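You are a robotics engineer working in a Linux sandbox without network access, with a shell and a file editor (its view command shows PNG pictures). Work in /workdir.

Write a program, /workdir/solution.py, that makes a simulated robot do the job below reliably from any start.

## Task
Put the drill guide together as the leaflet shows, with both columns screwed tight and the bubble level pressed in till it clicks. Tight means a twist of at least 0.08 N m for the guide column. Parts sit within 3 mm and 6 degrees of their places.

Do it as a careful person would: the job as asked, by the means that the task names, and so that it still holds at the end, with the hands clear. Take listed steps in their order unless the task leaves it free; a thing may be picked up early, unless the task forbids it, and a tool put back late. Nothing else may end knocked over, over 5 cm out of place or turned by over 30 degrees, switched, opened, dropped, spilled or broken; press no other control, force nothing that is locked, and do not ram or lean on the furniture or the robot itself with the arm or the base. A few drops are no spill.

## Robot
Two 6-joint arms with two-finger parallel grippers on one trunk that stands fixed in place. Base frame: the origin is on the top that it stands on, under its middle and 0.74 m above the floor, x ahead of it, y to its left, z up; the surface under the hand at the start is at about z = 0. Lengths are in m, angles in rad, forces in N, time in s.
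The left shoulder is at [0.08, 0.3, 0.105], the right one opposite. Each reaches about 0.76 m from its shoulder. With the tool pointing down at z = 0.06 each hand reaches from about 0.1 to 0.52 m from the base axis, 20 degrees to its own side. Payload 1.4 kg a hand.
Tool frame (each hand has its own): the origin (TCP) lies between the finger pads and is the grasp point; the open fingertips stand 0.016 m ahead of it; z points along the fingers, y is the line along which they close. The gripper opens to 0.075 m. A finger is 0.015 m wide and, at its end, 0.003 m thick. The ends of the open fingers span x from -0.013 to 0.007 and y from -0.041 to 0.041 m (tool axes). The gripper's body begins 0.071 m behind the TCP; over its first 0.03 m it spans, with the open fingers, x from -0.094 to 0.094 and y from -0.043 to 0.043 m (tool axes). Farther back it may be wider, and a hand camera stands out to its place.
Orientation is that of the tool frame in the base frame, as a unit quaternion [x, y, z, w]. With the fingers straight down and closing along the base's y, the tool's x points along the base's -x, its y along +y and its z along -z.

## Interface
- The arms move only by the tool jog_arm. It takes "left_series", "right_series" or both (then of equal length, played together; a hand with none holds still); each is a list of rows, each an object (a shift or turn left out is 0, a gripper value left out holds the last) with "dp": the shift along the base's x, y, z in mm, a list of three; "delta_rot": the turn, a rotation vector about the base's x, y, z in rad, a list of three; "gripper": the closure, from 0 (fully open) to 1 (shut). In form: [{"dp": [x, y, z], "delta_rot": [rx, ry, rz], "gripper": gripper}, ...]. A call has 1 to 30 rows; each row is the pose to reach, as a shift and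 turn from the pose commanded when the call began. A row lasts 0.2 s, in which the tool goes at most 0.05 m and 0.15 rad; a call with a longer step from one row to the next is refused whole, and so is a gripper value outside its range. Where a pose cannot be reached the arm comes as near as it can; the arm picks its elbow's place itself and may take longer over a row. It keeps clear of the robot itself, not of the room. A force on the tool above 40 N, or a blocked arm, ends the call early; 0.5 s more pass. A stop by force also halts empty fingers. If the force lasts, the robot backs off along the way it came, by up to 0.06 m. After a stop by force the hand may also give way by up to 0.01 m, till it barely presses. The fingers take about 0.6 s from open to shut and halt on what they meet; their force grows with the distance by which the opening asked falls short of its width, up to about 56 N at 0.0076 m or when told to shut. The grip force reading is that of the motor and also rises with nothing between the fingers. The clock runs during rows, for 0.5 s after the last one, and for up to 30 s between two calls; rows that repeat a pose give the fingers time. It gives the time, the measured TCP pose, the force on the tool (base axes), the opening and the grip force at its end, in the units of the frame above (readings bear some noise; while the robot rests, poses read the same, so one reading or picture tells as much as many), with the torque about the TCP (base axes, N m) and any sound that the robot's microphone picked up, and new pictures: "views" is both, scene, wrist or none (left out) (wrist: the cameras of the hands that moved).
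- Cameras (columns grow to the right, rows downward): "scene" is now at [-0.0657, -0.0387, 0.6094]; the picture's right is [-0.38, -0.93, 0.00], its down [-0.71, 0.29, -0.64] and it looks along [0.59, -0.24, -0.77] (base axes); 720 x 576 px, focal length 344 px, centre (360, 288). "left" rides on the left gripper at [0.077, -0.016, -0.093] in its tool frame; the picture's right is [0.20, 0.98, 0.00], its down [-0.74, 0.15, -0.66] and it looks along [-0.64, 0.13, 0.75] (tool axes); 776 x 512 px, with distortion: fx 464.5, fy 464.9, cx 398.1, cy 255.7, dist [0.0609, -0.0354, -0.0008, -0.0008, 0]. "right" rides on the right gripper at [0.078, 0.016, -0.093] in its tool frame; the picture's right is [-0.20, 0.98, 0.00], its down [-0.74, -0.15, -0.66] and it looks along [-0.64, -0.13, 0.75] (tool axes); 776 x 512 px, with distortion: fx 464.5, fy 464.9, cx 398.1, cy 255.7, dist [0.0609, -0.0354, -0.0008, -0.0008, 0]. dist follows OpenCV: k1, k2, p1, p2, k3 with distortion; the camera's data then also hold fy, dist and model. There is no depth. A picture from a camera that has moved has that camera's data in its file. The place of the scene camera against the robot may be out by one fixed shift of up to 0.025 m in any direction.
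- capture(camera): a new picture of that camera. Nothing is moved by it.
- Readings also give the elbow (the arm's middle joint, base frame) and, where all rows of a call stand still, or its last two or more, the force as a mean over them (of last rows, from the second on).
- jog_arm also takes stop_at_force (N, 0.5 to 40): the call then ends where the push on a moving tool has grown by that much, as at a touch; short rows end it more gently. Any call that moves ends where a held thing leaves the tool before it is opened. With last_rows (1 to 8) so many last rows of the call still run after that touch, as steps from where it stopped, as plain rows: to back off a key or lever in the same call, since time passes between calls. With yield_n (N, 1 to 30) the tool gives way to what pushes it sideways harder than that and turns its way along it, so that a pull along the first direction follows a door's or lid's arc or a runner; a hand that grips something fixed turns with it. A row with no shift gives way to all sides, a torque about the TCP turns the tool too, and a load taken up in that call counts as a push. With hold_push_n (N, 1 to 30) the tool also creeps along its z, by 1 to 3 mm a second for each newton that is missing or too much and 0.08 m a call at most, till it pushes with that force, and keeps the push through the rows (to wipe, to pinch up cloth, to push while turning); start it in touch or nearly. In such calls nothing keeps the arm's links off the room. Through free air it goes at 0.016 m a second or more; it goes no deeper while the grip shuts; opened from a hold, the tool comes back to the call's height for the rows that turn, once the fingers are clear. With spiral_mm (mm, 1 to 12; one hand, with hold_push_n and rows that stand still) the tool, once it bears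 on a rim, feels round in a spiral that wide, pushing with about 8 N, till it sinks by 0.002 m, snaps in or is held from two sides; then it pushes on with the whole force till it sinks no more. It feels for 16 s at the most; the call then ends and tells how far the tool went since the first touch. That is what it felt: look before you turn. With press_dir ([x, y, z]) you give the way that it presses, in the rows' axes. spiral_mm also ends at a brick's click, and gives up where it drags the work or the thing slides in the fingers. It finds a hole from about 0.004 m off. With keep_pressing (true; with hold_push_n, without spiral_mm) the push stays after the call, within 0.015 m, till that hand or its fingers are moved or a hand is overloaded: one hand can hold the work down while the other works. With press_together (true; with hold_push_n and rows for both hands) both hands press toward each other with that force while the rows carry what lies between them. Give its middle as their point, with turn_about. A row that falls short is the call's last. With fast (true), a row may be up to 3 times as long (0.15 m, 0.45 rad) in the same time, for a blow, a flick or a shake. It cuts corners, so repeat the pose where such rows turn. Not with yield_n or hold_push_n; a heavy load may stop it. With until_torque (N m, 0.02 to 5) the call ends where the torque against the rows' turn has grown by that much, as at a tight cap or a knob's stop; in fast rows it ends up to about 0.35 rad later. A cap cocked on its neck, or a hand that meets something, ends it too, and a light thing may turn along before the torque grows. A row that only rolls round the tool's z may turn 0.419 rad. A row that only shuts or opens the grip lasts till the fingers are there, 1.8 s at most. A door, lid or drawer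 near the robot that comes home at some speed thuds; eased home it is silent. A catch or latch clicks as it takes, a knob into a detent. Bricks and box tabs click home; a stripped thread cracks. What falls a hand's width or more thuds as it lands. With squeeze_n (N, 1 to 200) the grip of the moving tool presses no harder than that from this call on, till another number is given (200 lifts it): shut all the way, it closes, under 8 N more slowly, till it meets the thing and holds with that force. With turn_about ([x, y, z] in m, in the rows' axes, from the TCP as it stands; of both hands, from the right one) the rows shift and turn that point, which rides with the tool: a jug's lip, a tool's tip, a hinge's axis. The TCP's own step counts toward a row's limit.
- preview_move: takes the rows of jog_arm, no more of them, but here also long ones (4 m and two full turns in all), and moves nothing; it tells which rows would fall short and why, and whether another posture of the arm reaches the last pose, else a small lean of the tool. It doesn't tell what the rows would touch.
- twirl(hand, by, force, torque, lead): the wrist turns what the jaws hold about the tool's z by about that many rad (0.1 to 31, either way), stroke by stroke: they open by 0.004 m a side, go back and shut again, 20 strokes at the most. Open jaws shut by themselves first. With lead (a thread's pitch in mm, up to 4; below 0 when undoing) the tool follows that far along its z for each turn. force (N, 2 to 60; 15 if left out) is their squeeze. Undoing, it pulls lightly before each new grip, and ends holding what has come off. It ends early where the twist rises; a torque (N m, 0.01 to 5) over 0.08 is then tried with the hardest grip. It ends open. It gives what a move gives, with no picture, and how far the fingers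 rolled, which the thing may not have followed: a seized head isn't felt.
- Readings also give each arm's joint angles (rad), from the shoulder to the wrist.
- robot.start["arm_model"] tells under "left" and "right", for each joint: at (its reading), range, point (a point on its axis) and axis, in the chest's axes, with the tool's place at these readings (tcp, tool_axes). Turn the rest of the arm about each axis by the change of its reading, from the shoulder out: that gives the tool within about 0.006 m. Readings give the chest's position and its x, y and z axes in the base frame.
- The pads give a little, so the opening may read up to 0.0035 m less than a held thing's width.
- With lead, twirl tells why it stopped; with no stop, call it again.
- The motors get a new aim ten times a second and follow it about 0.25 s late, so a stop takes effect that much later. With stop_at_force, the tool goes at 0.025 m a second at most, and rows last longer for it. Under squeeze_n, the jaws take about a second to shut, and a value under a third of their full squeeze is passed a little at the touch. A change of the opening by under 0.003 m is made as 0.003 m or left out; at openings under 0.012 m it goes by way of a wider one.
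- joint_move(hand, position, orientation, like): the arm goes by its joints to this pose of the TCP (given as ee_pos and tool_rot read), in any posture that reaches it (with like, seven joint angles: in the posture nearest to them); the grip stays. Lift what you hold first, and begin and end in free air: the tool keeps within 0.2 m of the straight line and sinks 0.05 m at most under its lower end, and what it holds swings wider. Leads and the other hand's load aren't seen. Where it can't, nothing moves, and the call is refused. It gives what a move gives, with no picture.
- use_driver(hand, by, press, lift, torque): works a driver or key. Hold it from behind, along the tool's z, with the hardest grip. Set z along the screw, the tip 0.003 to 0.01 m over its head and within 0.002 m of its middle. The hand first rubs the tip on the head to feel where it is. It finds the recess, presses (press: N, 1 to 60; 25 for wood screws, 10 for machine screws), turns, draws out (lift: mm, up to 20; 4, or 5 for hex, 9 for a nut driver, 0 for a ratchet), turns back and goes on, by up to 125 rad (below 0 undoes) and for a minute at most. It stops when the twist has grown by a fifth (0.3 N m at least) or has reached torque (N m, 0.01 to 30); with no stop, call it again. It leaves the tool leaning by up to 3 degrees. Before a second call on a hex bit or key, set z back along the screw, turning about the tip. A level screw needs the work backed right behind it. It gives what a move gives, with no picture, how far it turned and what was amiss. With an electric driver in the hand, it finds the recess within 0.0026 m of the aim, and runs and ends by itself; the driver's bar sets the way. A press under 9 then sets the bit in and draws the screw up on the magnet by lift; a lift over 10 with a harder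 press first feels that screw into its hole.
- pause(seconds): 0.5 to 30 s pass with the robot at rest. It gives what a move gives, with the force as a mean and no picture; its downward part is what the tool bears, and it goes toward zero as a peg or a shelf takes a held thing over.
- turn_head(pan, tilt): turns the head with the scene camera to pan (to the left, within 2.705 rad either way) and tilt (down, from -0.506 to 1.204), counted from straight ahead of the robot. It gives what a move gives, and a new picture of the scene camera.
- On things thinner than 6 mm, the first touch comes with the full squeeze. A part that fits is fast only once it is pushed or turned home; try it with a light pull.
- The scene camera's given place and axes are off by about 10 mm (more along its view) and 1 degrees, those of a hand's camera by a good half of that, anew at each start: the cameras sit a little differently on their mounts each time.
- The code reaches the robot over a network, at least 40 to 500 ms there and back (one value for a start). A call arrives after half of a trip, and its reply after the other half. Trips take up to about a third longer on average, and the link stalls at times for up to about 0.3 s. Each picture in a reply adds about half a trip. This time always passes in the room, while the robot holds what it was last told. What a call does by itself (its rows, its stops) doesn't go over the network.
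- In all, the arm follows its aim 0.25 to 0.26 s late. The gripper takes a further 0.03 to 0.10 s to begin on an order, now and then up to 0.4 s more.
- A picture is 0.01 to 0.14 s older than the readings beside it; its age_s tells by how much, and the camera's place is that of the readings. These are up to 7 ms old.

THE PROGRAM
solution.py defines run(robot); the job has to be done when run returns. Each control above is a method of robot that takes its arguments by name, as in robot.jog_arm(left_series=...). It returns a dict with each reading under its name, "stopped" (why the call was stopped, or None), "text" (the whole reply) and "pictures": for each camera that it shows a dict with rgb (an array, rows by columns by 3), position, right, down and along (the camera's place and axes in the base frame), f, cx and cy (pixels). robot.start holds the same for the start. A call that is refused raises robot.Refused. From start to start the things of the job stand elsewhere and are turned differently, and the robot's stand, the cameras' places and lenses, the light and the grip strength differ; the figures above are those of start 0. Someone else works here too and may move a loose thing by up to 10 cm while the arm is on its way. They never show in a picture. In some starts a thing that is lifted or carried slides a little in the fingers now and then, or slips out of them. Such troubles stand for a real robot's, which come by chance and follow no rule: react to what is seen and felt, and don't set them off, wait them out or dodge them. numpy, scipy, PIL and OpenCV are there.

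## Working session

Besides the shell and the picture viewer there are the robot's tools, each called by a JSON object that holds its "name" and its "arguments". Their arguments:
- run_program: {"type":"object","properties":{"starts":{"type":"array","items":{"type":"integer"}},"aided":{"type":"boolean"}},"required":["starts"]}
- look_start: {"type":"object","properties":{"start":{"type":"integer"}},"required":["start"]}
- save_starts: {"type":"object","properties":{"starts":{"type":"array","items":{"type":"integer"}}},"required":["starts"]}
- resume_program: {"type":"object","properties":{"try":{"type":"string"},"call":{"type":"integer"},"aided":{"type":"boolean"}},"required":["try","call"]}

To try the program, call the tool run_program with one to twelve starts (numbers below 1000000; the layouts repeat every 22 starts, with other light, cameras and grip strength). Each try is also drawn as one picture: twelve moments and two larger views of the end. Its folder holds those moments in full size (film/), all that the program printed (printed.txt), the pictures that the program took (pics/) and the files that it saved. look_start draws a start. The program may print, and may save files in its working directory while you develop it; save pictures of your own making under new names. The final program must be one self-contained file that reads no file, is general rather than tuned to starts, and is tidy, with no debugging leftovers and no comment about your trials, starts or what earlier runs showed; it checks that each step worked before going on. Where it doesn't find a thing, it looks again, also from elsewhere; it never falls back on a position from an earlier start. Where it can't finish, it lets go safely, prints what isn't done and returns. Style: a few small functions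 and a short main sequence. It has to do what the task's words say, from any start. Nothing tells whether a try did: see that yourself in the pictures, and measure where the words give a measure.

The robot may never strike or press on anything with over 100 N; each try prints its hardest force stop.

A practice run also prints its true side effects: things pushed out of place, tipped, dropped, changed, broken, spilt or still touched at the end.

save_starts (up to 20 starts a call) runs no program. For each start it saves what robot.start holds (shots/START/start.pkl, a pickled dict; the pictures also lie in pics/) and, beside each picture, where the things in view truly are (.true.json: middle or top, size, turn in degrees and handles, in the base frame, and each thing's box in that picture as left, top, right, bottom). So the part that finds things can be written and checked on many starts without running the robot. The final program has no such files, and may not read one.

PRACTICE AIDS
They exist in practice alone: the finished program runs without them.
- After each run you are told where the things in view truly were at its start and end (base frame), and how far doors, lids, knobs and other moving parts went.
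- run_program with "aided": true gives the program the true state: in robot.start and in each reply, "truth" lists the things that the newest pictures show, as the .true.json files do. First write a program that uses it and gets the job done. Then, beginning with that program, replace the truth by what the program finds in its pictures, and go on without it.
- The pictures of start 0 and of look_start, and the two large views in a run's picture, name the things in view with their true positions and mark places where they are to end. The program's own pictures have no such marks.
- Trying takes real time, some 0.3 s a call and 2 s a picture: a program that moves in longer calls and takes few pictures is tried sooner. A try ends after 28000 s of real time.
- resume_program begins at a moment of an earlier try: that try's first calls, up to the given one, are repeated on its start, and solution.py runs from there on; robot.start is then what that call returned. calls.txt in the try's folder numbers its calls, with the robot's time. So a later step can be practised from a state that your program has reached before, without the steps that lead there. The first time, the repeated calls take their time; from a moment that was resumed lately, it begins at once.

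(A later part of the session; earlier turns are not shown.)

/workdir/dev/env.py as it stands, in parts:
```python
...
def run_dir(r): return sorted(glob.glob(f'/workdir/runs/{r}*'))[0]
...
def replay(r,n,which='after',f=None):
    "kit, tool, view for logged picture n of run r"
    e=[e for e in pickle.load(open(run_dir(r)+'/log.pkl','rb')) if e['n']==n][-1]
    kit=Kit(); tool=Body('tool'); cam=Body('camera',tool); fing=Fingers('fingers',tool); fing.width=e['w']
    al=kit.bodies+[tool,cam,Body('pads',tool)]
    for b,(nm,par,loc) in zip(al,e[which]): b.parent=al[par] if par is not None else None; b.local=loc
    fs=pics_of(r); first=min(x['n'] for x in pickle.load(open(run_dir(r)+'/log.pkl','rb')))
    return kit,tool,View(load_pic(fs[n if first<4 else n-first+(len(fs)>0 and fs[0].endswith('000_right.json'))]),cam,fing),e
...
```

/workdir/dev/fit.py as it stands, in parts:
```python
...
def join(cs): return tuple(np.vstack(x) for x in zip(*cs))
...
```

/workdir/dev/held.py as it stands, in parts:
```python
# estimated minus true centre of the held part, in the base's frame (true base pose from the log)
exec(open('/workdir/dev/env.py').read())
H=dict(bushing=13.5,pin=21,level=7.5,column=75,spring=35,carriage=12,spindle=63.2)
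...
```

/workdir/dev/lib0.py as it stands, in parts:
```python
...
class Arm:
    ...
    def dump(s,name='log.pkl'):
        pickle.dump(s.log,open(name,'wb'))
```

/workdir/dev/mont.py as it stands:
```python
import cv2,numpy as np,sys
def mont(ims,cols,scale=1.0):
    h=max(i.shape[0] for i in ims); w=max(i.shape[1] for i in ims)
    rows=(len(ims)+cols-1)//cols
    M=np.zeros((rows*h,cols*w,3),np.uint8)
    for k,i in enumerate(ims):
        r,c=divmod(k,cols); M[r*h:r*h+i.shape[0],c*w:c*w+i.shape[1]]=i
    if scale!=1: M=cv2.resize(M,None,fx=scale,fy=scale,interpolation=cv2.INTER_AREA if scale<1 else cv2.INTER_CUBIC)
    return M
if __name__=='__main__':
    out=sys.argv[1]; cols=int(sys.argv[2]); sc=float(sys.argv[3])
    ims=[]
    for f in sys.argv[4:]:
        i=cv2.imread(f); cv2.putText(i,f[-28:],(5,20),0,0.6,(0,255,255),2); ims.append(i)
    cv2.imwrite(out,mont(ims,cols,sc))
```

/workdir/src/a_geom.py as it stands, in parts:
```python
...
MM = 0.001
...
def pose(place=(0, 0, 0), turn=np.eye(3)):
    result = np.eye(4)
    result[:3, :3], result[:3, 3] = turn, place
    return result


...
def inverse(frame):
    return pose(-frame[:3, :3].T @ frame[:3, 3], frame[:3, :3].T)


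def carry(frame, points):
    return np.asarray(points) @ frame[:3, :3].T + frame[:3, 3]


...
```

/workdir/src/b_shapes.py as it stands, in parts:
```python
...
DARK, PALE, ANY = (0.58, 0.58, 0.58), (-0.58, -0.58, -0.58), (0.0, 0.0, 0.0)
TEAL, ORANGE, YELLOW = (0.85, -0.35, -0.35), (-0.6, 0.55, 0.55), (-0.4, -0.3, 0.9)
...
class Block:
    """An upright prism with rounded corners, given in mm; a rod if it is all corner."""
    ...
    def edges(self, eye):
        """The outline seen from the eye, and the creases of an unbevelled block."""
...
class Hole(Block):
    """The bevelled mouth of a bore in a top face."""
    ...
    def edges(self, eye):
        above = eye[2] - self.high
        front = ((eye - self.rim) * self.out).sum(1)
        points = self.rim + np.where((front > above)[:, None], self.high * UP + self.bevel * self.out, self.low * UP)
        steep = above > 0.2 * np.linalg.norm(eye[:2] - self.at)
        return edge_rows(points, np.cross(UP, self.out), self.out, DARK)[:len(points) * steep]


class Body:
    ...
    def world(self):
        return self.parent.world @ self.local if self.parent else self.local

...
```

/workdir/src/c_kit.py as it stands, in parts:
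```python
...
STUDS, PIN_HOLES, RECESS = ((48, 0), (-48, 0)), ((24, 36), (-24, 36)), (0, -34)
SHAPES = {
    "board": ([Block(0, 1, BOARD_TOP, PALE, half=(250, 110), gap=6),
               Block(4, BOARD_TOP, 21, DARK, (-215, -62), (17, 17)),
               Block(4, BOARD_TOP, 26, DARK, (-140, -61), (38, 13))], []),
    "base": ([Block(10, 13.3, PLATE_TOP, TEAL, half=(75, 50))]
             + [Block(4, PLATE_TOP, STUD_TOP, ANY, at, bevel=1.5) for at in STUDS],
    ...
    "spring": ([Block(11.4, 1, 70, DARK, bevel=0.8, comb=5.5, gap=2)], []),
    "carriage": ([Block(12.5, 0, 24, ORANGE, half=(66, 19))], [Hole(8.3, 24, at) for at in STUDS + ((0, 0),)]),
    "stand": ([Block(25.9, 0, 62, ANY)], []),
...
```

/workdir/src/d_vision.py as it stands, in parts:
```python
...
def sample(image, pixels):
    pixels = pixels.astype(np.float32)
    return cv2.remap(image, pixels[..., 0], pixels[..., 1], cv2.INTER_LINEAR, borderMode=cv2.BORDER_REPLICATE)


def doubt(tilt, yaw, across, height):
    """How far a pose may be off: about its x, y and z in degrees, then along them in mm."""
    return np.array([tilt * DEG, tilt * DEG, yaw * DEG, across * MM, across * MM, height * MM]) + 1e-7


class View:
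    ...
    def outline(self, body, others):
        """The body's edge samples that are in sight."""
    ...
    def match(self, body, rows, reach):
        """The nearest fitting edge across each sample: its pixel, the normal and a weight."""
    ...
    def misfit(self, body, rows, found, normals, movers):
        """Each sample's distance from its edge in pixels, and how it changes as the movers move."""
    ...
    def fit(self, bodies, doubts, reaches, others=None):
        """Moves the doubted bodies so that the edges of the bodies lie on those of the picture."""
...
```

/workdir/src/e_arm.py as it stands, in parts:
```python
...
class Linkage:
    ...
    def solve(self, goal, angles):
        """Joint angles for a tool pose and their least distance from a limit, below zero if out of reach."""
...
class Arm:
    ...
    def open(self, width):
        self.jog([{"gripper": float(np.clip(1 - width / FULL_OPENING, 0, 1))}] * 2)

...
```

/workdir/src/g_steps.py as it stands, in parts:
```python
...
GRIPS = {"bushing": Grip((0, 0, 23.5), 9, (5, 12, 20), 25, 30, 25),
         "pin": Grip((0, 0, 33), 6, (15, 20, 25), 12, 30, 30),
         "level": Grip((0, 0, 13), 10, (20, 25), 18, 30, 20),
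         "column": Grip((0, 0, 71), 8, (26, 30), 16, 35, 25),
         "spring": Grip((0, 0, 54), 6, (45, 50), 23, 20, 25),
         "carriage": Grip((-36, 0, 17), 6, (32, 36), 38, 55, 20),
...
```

```bash
cd /workdir && grep -v "^  pic" runs/018_start3/trace.txt | sed 's/ence pin \[ 247[^|]*| //; s/|  spindle.*//' | cut -c1-330; python dev/mont.py dev/m1.png 3 0.8 runs/018_start3/v0{33,35,36,37,38,41}.jpg
```

```text
  [1] t100 n2 dp[0 0 0] dr[0. 0. 0.] hold_push_n=4 spiral_mm=3 press_dir=[ 0  0 -1] -> [434.9 -85.2  66.2] F[1.4 1.  0.2] M[0.01 0.05 0.02] w10.8 gf26.2 >> the right tool went since the first touch: [0.0012, 0.0014, -0.0139] stopped in row 2 (right hand): it sank and bears again, or is held from two sides; the commanded pose is 
     held [24.2 36.9 15.4] r[-0.3  0.3  0.4] d [-0.2  0.  -0.2] r[-0. -0.  0.] ence pin [433. -82.  49.] y1.0 t1 
  [3] t102 n2 dp[-0.4 -1.1 18.6] dr[ 0.3 -0.3 -0.4]  -> [433.6 -86.5  84.8] F[-4.9 -3.2 -2.6] M[-0.03 -0.02 -0.08] w10.8 gf26.1
     held [22.8 35.4 34.3] r[-0.4 -0.   0.1] d [-0.1 -0.1 -0.2] r[ 0.1  0.2 -0. ] ence pin [431. -84.  68.] y1.0 t0 
  [5] t104 n2 dp[ 1.2  2.3 -1.9] dr[ 0.4  0.  -0.1]  -> [434.9 -84.9  82.9] F[-2.6 -0.5 -1.2] M[ 0.   -0.01  0.  ] w10.8 gf25.9
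     held [24.6 37.2 32.4] r[ 0.2 -0.2  0.1] d [-0.2 -0.1 -0.1] r[ 0.1 -0.2 -0. ] ence pin [433. -82.  66.] y1.0 t0 
  [7] t105 n2 dp[-0.5  1.   0.2] dr[-0.2  0.2 -0.1]  -> [435.6 -84.2  83.2] F[-3.5 -1.9 -2.3] M[ 0.04 -0.02  0.01] w10.8 gf26.4
     held [25.  37.6 32.6] r[0.  0.1 0.1] d [-0.1 -0.1 -0.1] r[ 0.1 -0.  -0. ] ence pin [434. -82.  66.] y1.0 t0 
  [9] t107 n3 dp[-1.   0.4 -6.6] dr[-0.  -0.1 -0.1] stop_at_force=15 -> [434.5 -84.4  76.6] F[ 2.7  1.5 -0.6] M[-0.02  0.02 -0.02] w10.8 gf26.1
     held [24.2 37.1 25.6] r[-0.1  0.3 -0.3] d [-0.2 -0.1 -0.2] r[ 0.1  0.  -0. ] ence pin [433. -82.  59.] y0.0 t1 
  [11] t126 n2 dp[0 0 0] dr[0. 0. 0.] hold_push_n=4 spiral_mm=3 press_dir=[ 0  0 -1] -> [433.5 -82.7  65.4] F[-0.1 -0.2  5.4] M[-0.01  0.09  0.  ] w10.8 gf26.4 >> the right tool went since the first touch: [-0.0003, -0.0001, 0.0]
     held [24.5 37.3 15.4] r[ 0.1 -0.4 -0.3] d [-0.2 -0.  -0.2] r[ 0.  0. -0.] ence pin [433. -82.  49.] y0.0 t0 
  [13] t128 n2 dp[-0.2 -1.3 18.6] dr[-0.1  0.4  0.3]  -> [431.5 -83.4  80.6] F[4.2 1.9 0.3] M[-0.01  0.03  0.  ] w10.8 gf26.3
     held [21.2 36.8 29.4] r[-0.7  0.6 -0.2] d [-0.  -0.1 -0.2] r[ 0.   0.5 -0. ] ence pin [430. -82.  63.] y0.0 t1 
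  [15] t130 n3 dp[ 4.4 -1.2  3.1] dr[ 0.7 -0.6  0.2]  -> [436.4 -84.4  85.6] F[-2.4 -0.9 -1.5] M[0.02 0.   0.01] w10.8 gf26.1
     held [25.6 37.7 35.1] r[ 0.2 -0.1  0.2] d [-0.1 -0.1 -0.2] r[ 0.1  0.3 -0. ] ence pin [434. -81.  69.] y1.0 t1 
  [17] t132 n2 dp[ 0.4 -1.6 -2.6] dr[-0.2  0.1 -0.2]  -> [435.9 -86.3  80.8] F[2.3 2.1 0.1] M[-0.02  0.01 -0.03] w10.8 gf26.3
     held [25.  36.2 30.1] r[0.3 0.1 0.1] d [-0.2 -0.1 -0.2] r[ 0.2 -0.  -0. ] ence pin [434. -83.  64.] y1.0 t1 
  [19] t134 n3 dp[ 1.  -0.  -4.1] dr[-0.3 -0.1 -0.1] stop_at_force=15 -> [435.3 -85.2  77.1] F[-2.9 -1.7 -1.2] M[0.03 0.03 0.  ] w10.8 gf26.4
     held [24.8 36.8 26.4] r[0.4 0.1 0. ] d [-0.2 -0.1 -0.2] r[ 0.1  0.  -0. ] ence pin [433. -83.  60.] y1.0 t1 
  [21] t153 n2 dp[0 0 0] dr[0. 0. 0.] hold_push_n=4 spiral_mm=3 press_dir=[ 0  0 -1] -> [433.9 -83.7  65.7] F[ 0.9 -0.3  3.4] M[ 0.05  0.01 -0.03] w10.8 gf26.4 >> the right tool went since the first touch: [-0.0002, 0.0001, 0.0]
     held [24.5 37.2 15.4] r[ 0.5 -0.2  0.6] d [-0.2 -0.  -0.2] r[ 0.  0. -0.] ence pin [433. -82.  49.] y1.0 t1 
  [23] t155 n2 dp[-0.4 -0.8 18.6] dr[-0.5  0.2 -0.6]  -> [433.3 -84.2  80.1] F[-1.4 -1.3 -2.3] M[ 0.06 -0.01  0.05] w10.8 gf25.9
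     held [23.1 35.5 28.9] r[-0.9  0.1 -0.7] d [ 0.2 -0.  -0. ] r[ 0.   0.5 -0. ] ence pin [432. -83.  63.] y0.0 t0 
  [25] t157 n3 dp[ 0.8 -2.6  3.5] dr[ 0.9 -0.1  0.7]  -> [434.4 -87.   83.4] F[ 1.1  0.8 -0.6] M[ 0.    0.02 -0.06] w10.8 gf26.7
     held [23.7 35.4 32.7] r[ 0.3 -0.1  0. ] d [-0.2 -0.1 -0.2] r[ 0.2 -0.2 -0. ] ence pin [432. -84.  66.] y1.0 t0 
  [27] t159 n2 dp[ 0.3 -1.7 -0.2] dr[-0.3  0.1 -0. ]  -> [434.3 -88.8  83.5] F[-0.8 -0.4 -1.2] M[ 0.02 -0.02  0.01] w10.8 gf26.4
     held [23.3 32.6 32.2] r[-0.4  0.3  0. ] d [ 0.3 -0.   0.2] r[ 0.   0.5 -0. ] ence pin [432. -86.  66.] y1.0 t0 
  [29] t161 n3 dp[ 0.5  0.7 -6.2] dr[ 0.5 -0.3 -0. ] stop_at_force=15 -> [434.6 -88.5  79.7] F[-2.7 -1.6 -0.5] M[-0.02  0.01  0.01] w10.8 gf26.6
     held [24.  33.5 29.4] r[ 0.  -0.2 -0. ] d [-0.  -0.1 -0.2] r[ 0.1  0.5 -0. ] ence pin [433. -86.  63.] y1.0 t1 
  [31] t179 n2 dp[0 0 0] dr[0. 0. 0.] hold_push_n=4 spiral_mm=3 press_dir=[ 0  0 -1] -> [433.5 -87.8  79.1] F[-2.4 -2.2  3.8] M[ 0.02 -0.01  0.01] w10.8 gf26.1 >> the right tool went since the first touch: [-0.0002, -0.0004, 0.0]
     held [24.4 33.4 29.5] r[ 0.6 -1.  -0.8] d [-0.  -0.1 -0.2] r[ 0.1  0.5 -0. ] ence pin [433. -86.  63.] y0.0 t2 
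  [33] t180 n2 dp[0.3 3.  4.5] dr[-0.6  1.   0.8]  -> [432.8 -86.3  80. ] F[-0.6 -0.9 -0.7] M[ 0.01 -0.05 -0.02] w10.8 gf25.9
     held [23.  33.4 29.4] r[-0.4  0.1  0.5] d [-0.  -0.1 -0.2] r[ 0.1  0.5 -0. ] ence pin [432. -86.  63.] y1.0 t0 
  [35] t182 n2 dp[-1.2  0.4  3. ] dr[ 0.4 -0.1 -0.5]  -> [430.5 -85.8  82.1] F[-1.1 -0.4 -1.2] M[ 0.03 -0.02  0.03] w10.8 gf26.1
     held [20.3 33.9 31.4] r[-0.6  0.6  0.2] d [-0.  -0.  -0.2] r[ 0.   0.6 -0. ] ence pin [429. -85.  65.] y1.0 t1 
  [37] t184 n2 dp[ 1.3 -0.3  1.1] dr[ 0.6 -0.6 -0.2]  -> [430.4 -86.5  84. ] F[-2.2 -3.  -2.7] M[ 0.   -0.03 -0.01] w10.8 gf25.9
     held [19.3 35.7 33.4] r[0.3 0.3 0.3] d [-0.  -0.1 -0.3] r[ 0.   0.5 -0. ] ence pin [428. -83.  67.] y1.0 t1 
  [39] t186 n3 dp[ 2.5 -1.5 -7.4] dr[-0.3 -0.3 -0.3] stop_at_force=15 -> [432.6 -86.9  79.3] F[-1.7 -0.4  3.5] M[-0.04  0.04 -0.02] w10.8 gf26.7
     held [21.7 35.4 29.4] r[ 0.3  0.2 -0.2] d [-0.  -0.1 -0.3] r[ 0.1  0.6 -0. ] ence pin [431. -84.  63.] y0.0 t1 
  [41] t204 n2 dp[0 0 0] dr[0. 0. 0.] hold_push_n=4 spiral_mm=3 press_dir=[ 0  0 -1] -> [430.9 -85.4  79.3] F[3.1 0.1 7.7] M[-0.01  0.03  0.03] w10.8 gf26.0 >> the right tool went since the first touch: [-0.0004, -0.0004, 0.0]
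     held [22.2 34.9 29.5] r[ 0.3 -1.1 -1.3] d [-0.  -0.1 -0.2] r[ 0.1  0.6 -0. ] ence pin [431. -84.  63.] y-1.0 t1 
```

View /workdir/dev/m1.png

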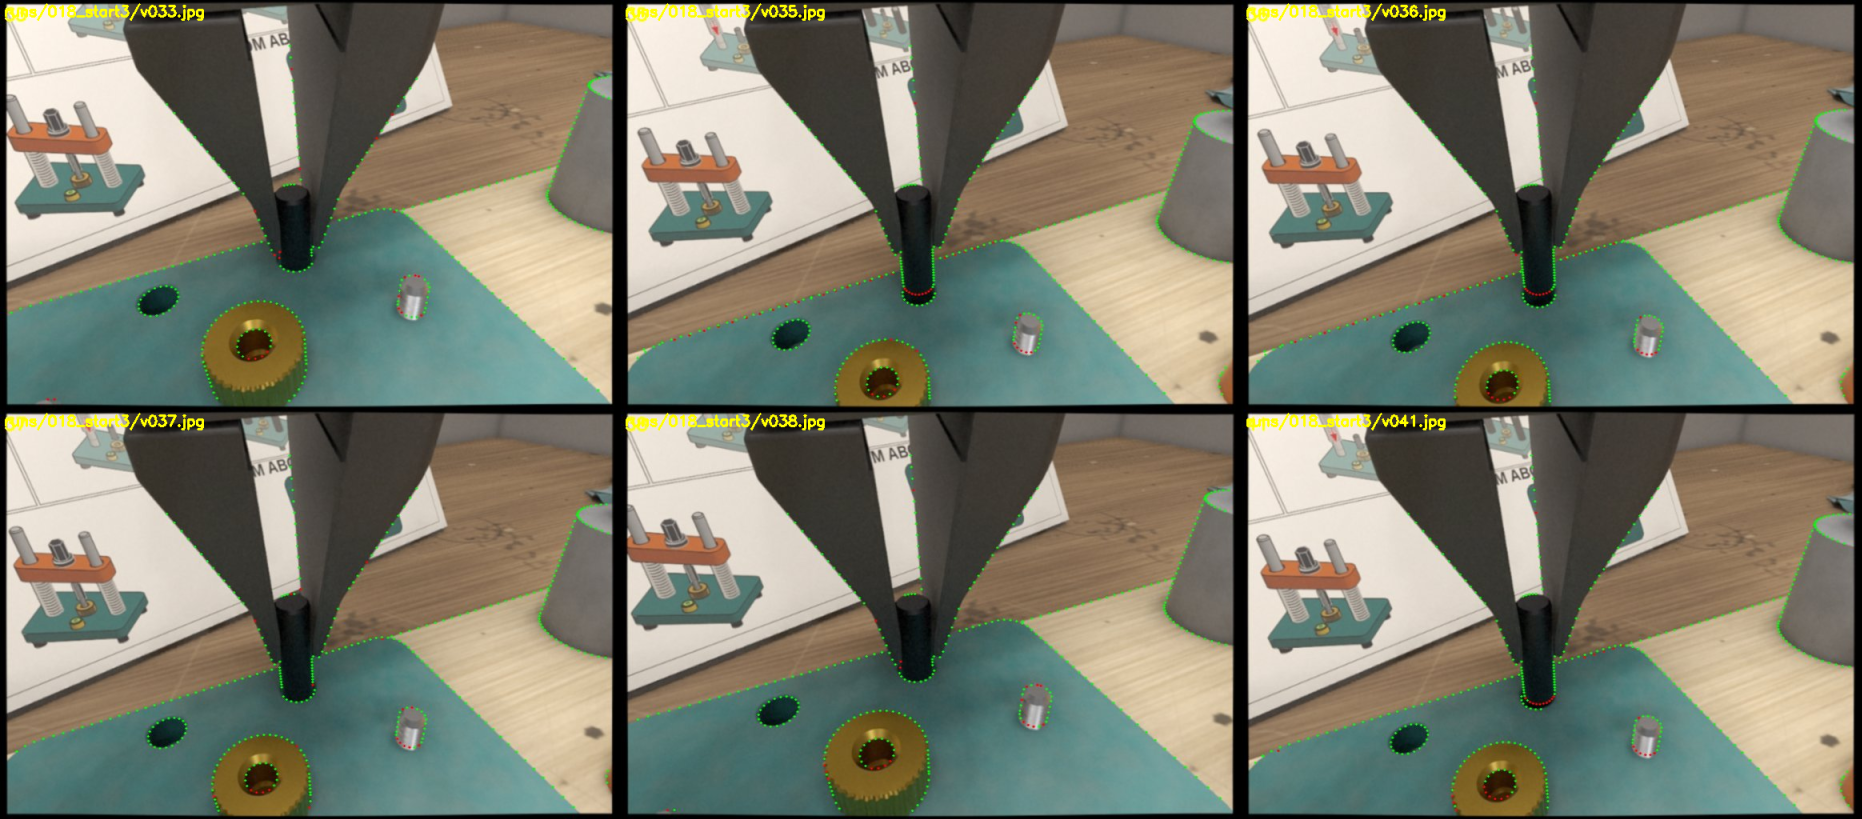

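```bash
cd /workdir && for s in 0 1 2 3 4 5; do echo s$s $(grep -B1 "== let_go" runs/017_start$s/trace.txt | grep held | sed 's/ *held//; s/r\[.*//' | tr -s ' '); done; python dev/mont.py dev/m1.png 2 1.2 runs/017_start3/v0{24,26}.jpg runs/017_start0/v0{08,10}.jpg
```

```text
s0 [ 0.2 1.1 14.7] [24.2 37.5 15.2] [-24.1 36.7 15.6] [ 0.2 -33.2 27.9] [ 85.4 -105.4 -0.2] [48.4 0.7 35.9]
s1 [-0.3 -0.1 15.4] [24.2 37.6 16.9] [-24. 36.5 15.7] [ -0.4 -34. 27.7] [ 85.3 -105. 0.1] [47.9 -0.4 35.4]
s2 [ 0.3 0.1 15.2] [24.3 37.3 15.2] [-24. 37. 15.4] [ 0.1 -33.9 27.9] [ 84.8 -105. -0.1] [48.6 0.3 36.4]
s3 [ 0.6 1.1 13.8] [23.5 36.2 29.3] [-23.8 37.1 15.4] [ 0.1 -33.9 27.5] [ 84.1 -105.1 -0.4] [47.5 -0.8 35.8]
s4 [-0.2 0.3 15.2] [24. 37.3 15.3] [-24. 36.8 15.4] [ 0.3 -33.6 28.7] [ 85.9 -104.8 0. ] [48.2 -0.5 35.5]
s5 [-0.3 -0. 15.5] [24.5 37.2 15.2] [-24. 36.7 15.8] [ 0.3 -34.1 27.9] [ 85.6 -105. 0.3] [47.7 -1.2 35.6]
```

View /workdir/dev/m1.png

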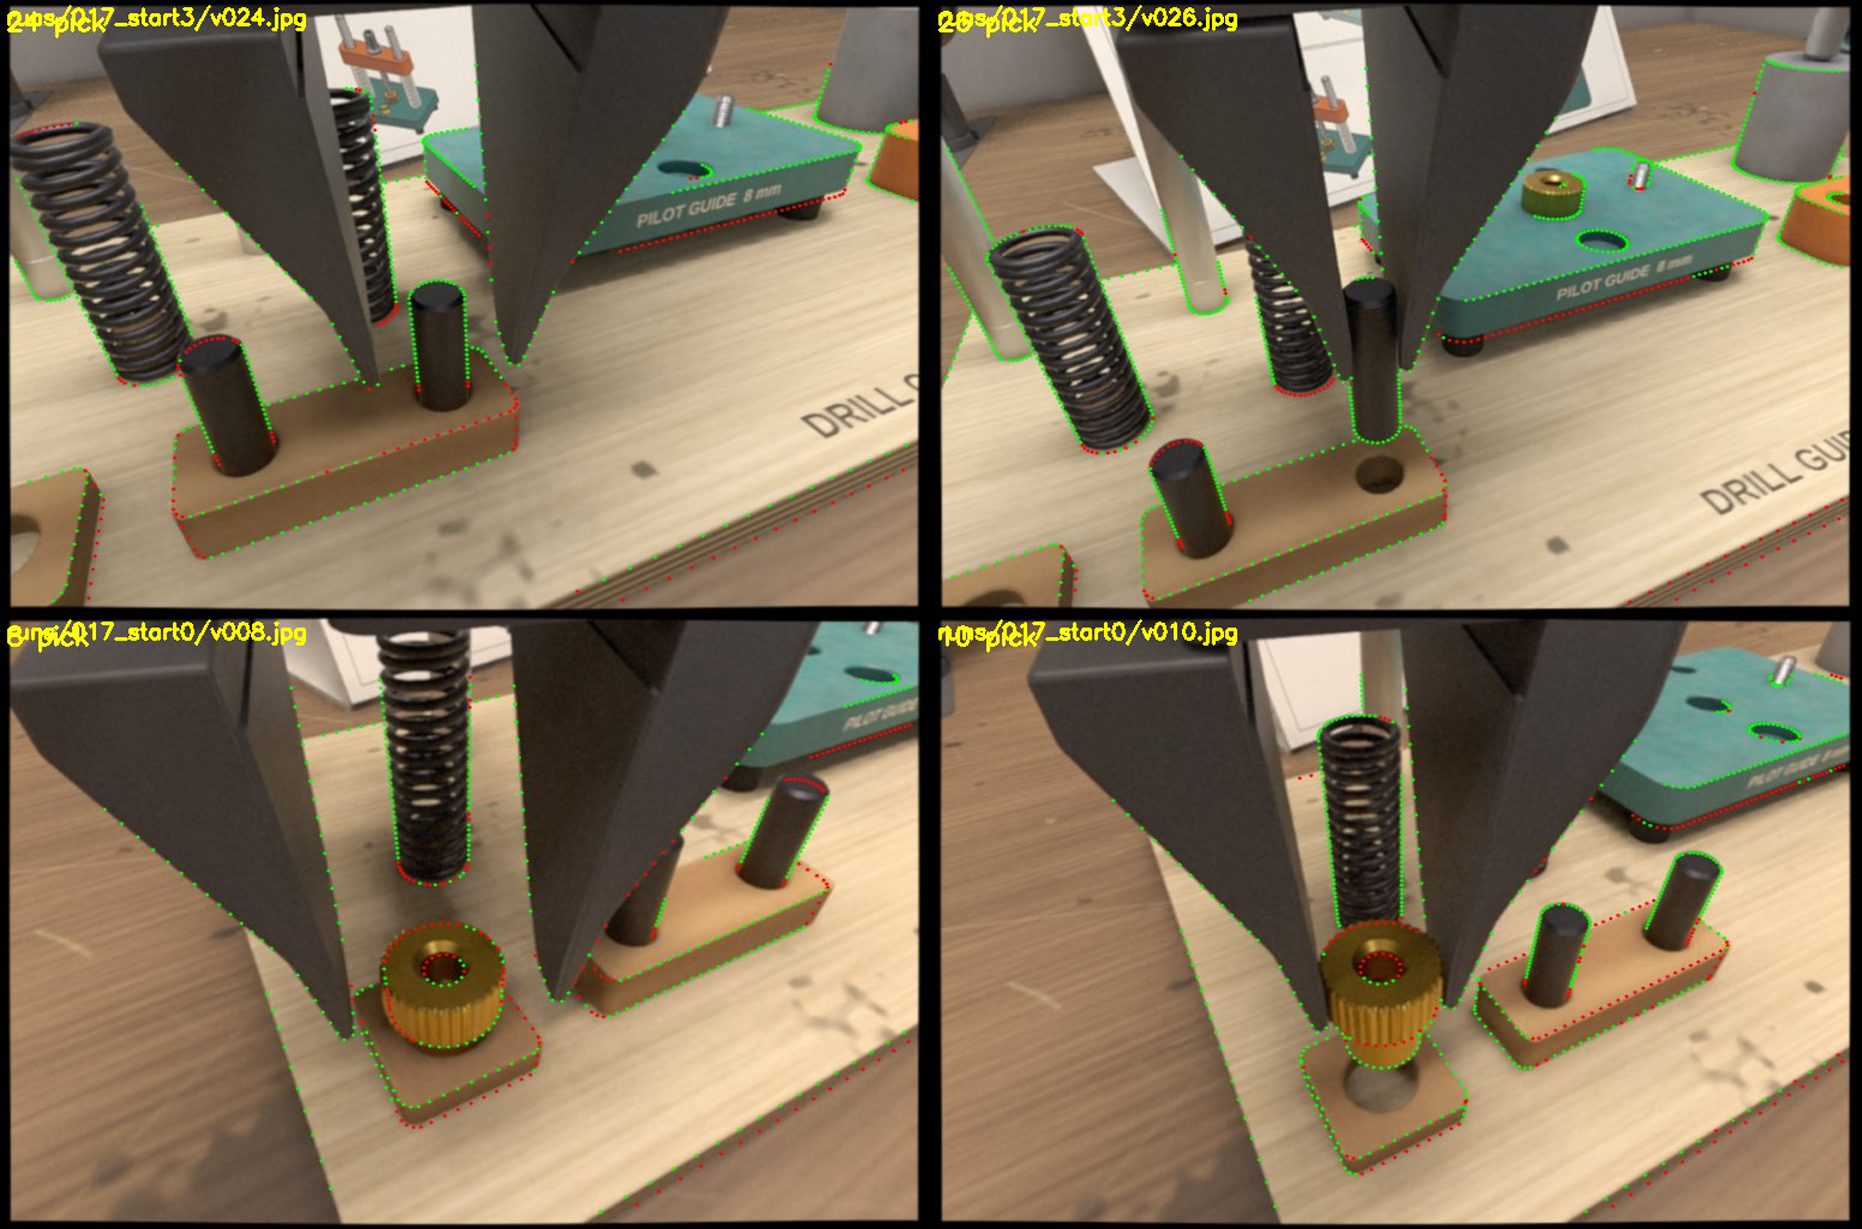

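```bash
cd /workdir && cat > dev/calib.py <<'EOF'
exec(open('/workdir/dev/env.py').read())
P=dict(bd_low=1,bd_hx=250,bd_hy=110,k1_r=4,k1_h=21,k1_x=-215,k1_y=-62,k1_hx=17,k1_hy=17,k2_r=4,k2_h=26,k2_x=-140,k2_y=-61,k2_hx=38,k2_hy=13,k_b=0.0,
 ba_r=10,ba_low=13.3,ba_hx=75,ba_hy=50,ba_top=30,st_r=4,st_top=42,st_b=1.5,h0=9.3,h1=9.3,h2=6.3,hb=.8,rec_y=-34,pin_y=36,pin_x=24,
 bu_r=9,bu_b=1,bu_R=12.8,bu_low=15,bu_top=27,bu_B=.6,bu_h=4.3,bu_hb=1.7,pi_r=5.9,pi_top=42,pi_b=.9,le_r=8.9,le_top=15,le_b=.8,co_r=8,co_top=150,co_b=1.2,
 sp_r=11.4,sp_low=1,sp_top=70,ca_r=12.5,ca_low=0,ca_top=24,ca_hx=66,ca_hy=19,ca_h=8.3,ca_hb=.8,sd_r=25.9,sd_top=62,
 bu_x=-215,bu_y=-62,p1_x=-117,p2_x=-163,p_y=-62,le_x=140,le_y=-68,c1_x=-150,c2_x=-225,c_y=65,s1_x=-123,s2_x=-188,s_y=2,ca_x=180,ca_y=-12,sd_x=200,sd_y=68,pin_home=16,bu_home=15,le_home=24,bleed=0)
if os.path.exists('dev/calib.pkl'): P.update(pickle.load(open('dev/calib.pkl','rb')))
FIX={'bd_hx':250,'bd_hy':110,'ba_hx':75,'ba_hy':50,'k_b':0}
def shapes(P):
    p=type('p',(),P)
    S=dict(SHAPES)
    S['board']=([Block(0,p.bd_low,12,PALE,half=(p.bd_hx,p.bd_hy),gap=6),Block(p.k1_r,12,p.k1_h,DARK,(p.k1_x,p.k1_y),(p.k1_hx,p.k1_hy)),Block(p.k2_r,12,p.k2_h,DARK,(p.k2_x,p.k2_y),(p.k2_hx,p.k2_hy))],[])
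    S['base']=([Block(p.ba_r,p.ba_low,p.ba_top,TEAL,half=(p.ba_hx,p.ba_hy))]+[Block(p.st_r,30,p.st_top,ANY,at,bevel=p.st_b) for at in STUDS],[Hole(p.h0,p.ba_top,bevel=p.hb),Hole(p.h1,p.ba_top,(0,p.rec_y),bevel=p.hb)]+[Hole(p.h2,p.ba_top,(s*p.pin_x,p.pin_y),bevel=p.hb) for s in (1,-1)])
    S['bushing']=([Block(p.bu_r,0,15,YELLOW,bevel=p.bu_b,gap=2),Block(p.bu_R,p.bu_low,p.bu_top,YELLOW,bevel=p.bu_B,gap=2)],[Hole(p.bu_h,p.bu_top,bevel=p.bu_hb)])
    S['pin']=([Block(p.pi_r,0,p.pi_top,DARK,bevel=p.pi_b,gap=1.5)],[]); S['level']=([Block(p.le_r,0,p.le_top,YELLOW,bevel=p.le_b,gap=1.5)],[])
    S['column']=([Block(p.co_r,0,p.co_top,ANY,bevel=p.co_b,gap=2)],[]); S['spring']=([Block(p.sp_r,p.sp_low,p.sp_top,DARK,bevel=.8,comb=5.5,gap=2)],[])
    S['carriage']=([Block(p.ca_r,p.ca_low,p.ca_top,ORANGE,half=(p.ca_hx,p.ca_hy))],[Hole(p.ca_h,p.ca_top,at,bevel=p.ca_hb) for at in STUDS+((0,0),)])
    S['stand']=([Block(p.sd_r,0,p.sd_top,ANY)],[])
    K=dict(bushing=[(p.bu_x,p.bu_y,12)],pin=[(p.p1_x,p.p_y,12),(p.p2_x,p.p_y,12)],level=[(p.le_x,p.le_y,12)],column=[(p.c1_x,p.c_y,12),(p.c2_x,p.c_y,12)],spring=[(p.s1_x,p.s_y,12),(p.s2_x,p.s_y,12)],carriage=[(p.ca_x,p.ca_y,12)],stand=[(p.sd_x,p.sd_y,12)])
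    H=dict(bushing=[(0,0,p.bu_home)],pin=[(p.pin_x,p.pin_y,p.pin_home),(-p.pin_x,p.pin_y,p.pin_home)],level=[(0,p.rec_y,p.le_home)])
    return S,K,H
def dress(kit,M,use):
    S,K,H=M
    for b in kit.bodies: b.blocks,b.holes=S[b.name]
    for b,(kind,i) in use.items():
        if kind: b.local=pose(np.array((K if kind==1 else H)[b.name][i])*MM)
names=list(P); EPS=0.011
items=[]
for r in ['017_start%d'%s for s in range(6)]:
    L=pickle.load(open(run_dir(r)+'/log.pkl','rb'))
    items+=[(r,e['n']) for e in L if e['tag'] not in('screw',) and e['n']%3==int(sys.argv[1])%3 and not (r[-1]=='3' and e['n']>32)]
M0=shapes(P); Ms=[shapes({**P,k:P[k]+EPS}) for k in names]
A=np.zeros((len(names),)*2); g=np.zeros(len(names)); sup={}
for r,n in items:
    kit,tool,v,e=replay(r,n); use={kit.board:(0,0),kit.base:(0,0)}
    for nm,bs in kit.parts.items():
        for i,b in enumerate(bs):
            if b.parent is kit.board and nm in M0[1] and np.linalg.norm(b.local[:3,3]/MM-M0[1][nm][i])<3 and not (e['w']<GRIPS.get(nm,GRIPS['pin']).width*MM+.003 and np.linalg.norm(b.world[:2,3]-tool.world[:2,3])<.045): use[b]=(1,i)
            elif b.parent is kit.base and nm in M0[2] and not (nm=='level' and b.local[2,3]>.026): use[b]=(2,i)
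    dress(kit,M0,use); bodies=list(use); doubts={tool:doubt(1,1,2,2),kit.base:doubt(0,.3,.5,0)}
    v.fit(bodies,doubts,(4,3,2),kit.bodies); eye=v.camera.world[:3,3]
    for b,(c,h) in v.support.items(): sup.setdefault(b.name,[]).append((c,c*h))
    J=[];E=[];W=[];keep=[]
    for b in bodies:
        rows=v.outline(b,kit.bodies)
        if len(rows)<3: continue
        f,nr,w=v.match(b,rows,3); err,rates=v.misfit(b,rows,f,nr,list(doubts))
        sg=np.sign(sample(v.rgb,(f+2.5*nr)[None])[0].sum(1)-sample(v.rgb,(f-2.5*nr)[None])[0].sum(1))
        le=carry(inverse(b.world),eye); allr=b.edges(le); idx=np.array([np.abs(allr[:,:3]-q).sum(1).argmin() for q in rows[:,:3]])
        keep.append((b,rows,f,nr,w,err-P['bleed']*sg,rates,sg,le,idx,len(allr),b.local.copy()))
    if sum(len(k[1]) for k in keep)<150: continue
    Js=[np.zeros((len(k[1]),len(names))) for k in keep]
    for j,(nm,M) in enumerate(zip(names,Ms)):
        if nm=='bleed':
            for Jb,k in zip(Js,keep): Jb[:,j]=-k[7]
            continue
        dress(kit,M,use)
        for Jb,(b,rows,f,nr,w,err,rates,sg,le,idx,cnt,loc) in zip(Js,keep):
            same=all(np.array_equal(x.extent,y.extent) and x.bevel==y.bevel for x,y in zip(M[0][b.name][0]+M[0][b.name][1],M0[0][b.name][0]+M0[0][b.name][1]))
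            if same and np.array_equal(loc,b.local): continue
            r2=rows
            if not same:
                a2=b.edges(le); d=np.abs(a2[None,:,:3]-rows[:,None,:3]).sum(2); r2=np.where((d.min(1)<5e-5)[:,None],a2[d.argmin(1)],rows)
            Jb[:,j]=(v.misfit(b,r2,f,nr,[])[0]-P['bleed']*sg-err)/EPS
    err=np.concatenate([k[5] for k in keep]); w=np.concatenate([k[4] for k in keep]); R=np.vstack([k[6] for k in keep]); J=np.vstack(Js)
    w=w/(.6**2+err**2)/(1+(err/2.5)**2)/3
    N=R.T@(R*w[:,None])+np.diag(np.concatenate(list(doubts.values()))**-2); C=J.T@(R*w[:,None]); Ni=np.linalg.inv(N)
    A+=J.T@(J*w[:,None])-C@Ni@C.T; g+=J.T@(err*w)-C@Ni@(R.T@(err*w))
pr=np.array([1e9 if k in FIX else 20. for k in names]); d=-np.linalg.solve(A+np.diag(pr),g); sd=np.sqrt(np.diag(np.linalg.inv(A+np.diag(pr))))
for k,x in zip(names,d): P[k]+=1.3*x
pickle.dump(P,open('dev/calib.pkl','wb'))
print(len(items),' '.join(f'{k}={P[k]:.2f}({x:+.2f})' for k,x in zip(names,d)))
print({k:round(np.sum(v,0)[1]/max(1,np.sum(v,0)[0]),2) for k,v in sup.items()})
EOF
time (for k in 0 1 2; do python dev/calib.py $k > /dev/null; done; python dev/calib.py 3)
```

```text
146 bd_low=1.36(+0.10) bd_hx=250.00(+0.00) bd_hy=110.00(-0.00) k1_r=3.16(-0.04) k1_h=19.87(-0.05) k1_x=-215.07(+0.03) k1_y=-61.86(+0.03) k1_hx=17.01(+0.00) k1_hy=16.98(+0.01) k2_r=3.26(-0.04) k2_h=25.71(-0.00) k2_x=-139.82(+0.02) k2_y=-61.74(-0.01) k2_hx=38.15(-0.03) k2_hy=13.05(+0.01) k_b=0.00(-0.00) ba_r=10.38(-0.02) ba_low=14.43(+0.07) ba_hx=75.00(+0.00) ba_hy=50.00(-0.00) ba_top=30.22(+0.00) st_r=3.99(-0.01) st_top=41.58(-0.26) st_b=0.74(-0.28) h0=9.43(-0.01) h1=9.42(+0.01) h2=6.25(-0.00) hb=0.49(-0.01) rec_y=-34.29(-0.04) pin_y=35.85(+0.00) pin_x=24.05(+0.01) bu_r=9.00(-0.00) bu_b=1.00(-0.00) bu_R=12.86(-0.00) bu_low=15.07(-0.01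) bu_top=27.19(-0.01) bu_B=0.78(+0.00) bu_h=4.49(+0.00) bu_hb=1.75(+0.01) pi_r=5.87(-0.00) pi_top=42.29(-0.05) pi_b=1.16(+0.01) le_r=8.86(-0.01) le_top=15.54(-0.01) le_b=0.91(-0.02) co_r=8.02(-0.00) co_top=150.43(+0.00) co_b=0.29(+0.04) sp_r=11.42(-0.01) sp_low=0.64(-0.04) sp_top=69.64(-0.02) ca_r=12.59(-0.00) ca_low=0.35(-0.01) ca_top=24.05(-0.01) ca_hx=65.99(-0.01) ca_hy=18.99(+0.00) ca_h=8.42(+0.01) ca_hb=1.28(+0.01) sd_r=25.84(+0.00) sd_top=61.84(-0.01) bu_x=-215.06(+0.05) bu_y=-61.83(+0.04) p1_x=-116.89(+0.03) p2_x=-162.94(+0.03) p_y=-61.88(+0.01) le_x=140.62(+0.04) le_y=-67.60(-0.04) c1_x=-150.09(+0.00) c2_x=-225.19(+0.04) c_y=65.16(-0.02) s1_x=-122.94(+0.02) s2_x=-188.10(+0.04) s_y=2.18(+0.02) ca_x=180.37(+0.03) ca_y=-11.68(-0.00) sd_x=200.61(+0.03) sd_y=68.56(+0.01) pin_home=16.12(+0.07) bu_home=15.14(+0.01) le_home=24.28(-0.02) bleed=0.12(-0.01)
{'board': np.float64(0.87), 'base': np.float64(0.87), 'bushing': np.float64(0.95), 'pin': np.float64(0.93), 'level': np.float64(0.96), 'column': np.float64(0.94), 'spring': np.float64(0.91), 'carriage': np.float64(0.98), 'stand': np.float64(0.98)}
real	2m33.079s
user	3m26.298s
sys	0m1.267s
```

```bash
cd /workdir && wc -l src/*.py dev/*.py && cat b.sh && ls
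```

```text
   80 src/a_geom.py
  168 src/b_shapes.py
   50 src/c_kit.py
  161 src/d_vision.py
  135 src/e_arm.py
  125 src/f_cell.py
  225 src/g_steps.py
   14 dev/armerr.py
   73 dev/calib.py
   12 dev/crop.py
   43 dev/dbg.py
   27 dev/dims.py
   11 dev/e1.py
   15 dev/e2.py
   14 dev/e3.py
   23 dev/env.py
   23 dev/fing.py
   58 dev/fing2.py
   76 dev/fit.py
   99 dev/geo.py
   24 dev/held.py
   30 dev/kin.py
   45 dev/lib0.py
   15 dev/mont.py
   16 dev/moves.py
   13 dev/r1.py
   15 dev/r2.py
    6 dev/r3.py
   20 dev/r4.py
   32 dev/r5.py
   19 dev/r6.py
   24 dev/r7.py
   18 dev/t1.py
   10 dev/vl.py
   23 dev/x1.py
   20 dev/x2.py
   12 dev/x3.py
 1774 total
#!/bin/bash
# dev build: b.sh dev/xN.py
cd /workdir && cat src/[a-y]_*.py dev/dbg.py dev/x1.py "$@" > solution.py && python -m py_compile solution.py
__pycache__
b.sh
dev
pics
runs
shots
solution.py
src
start0
```

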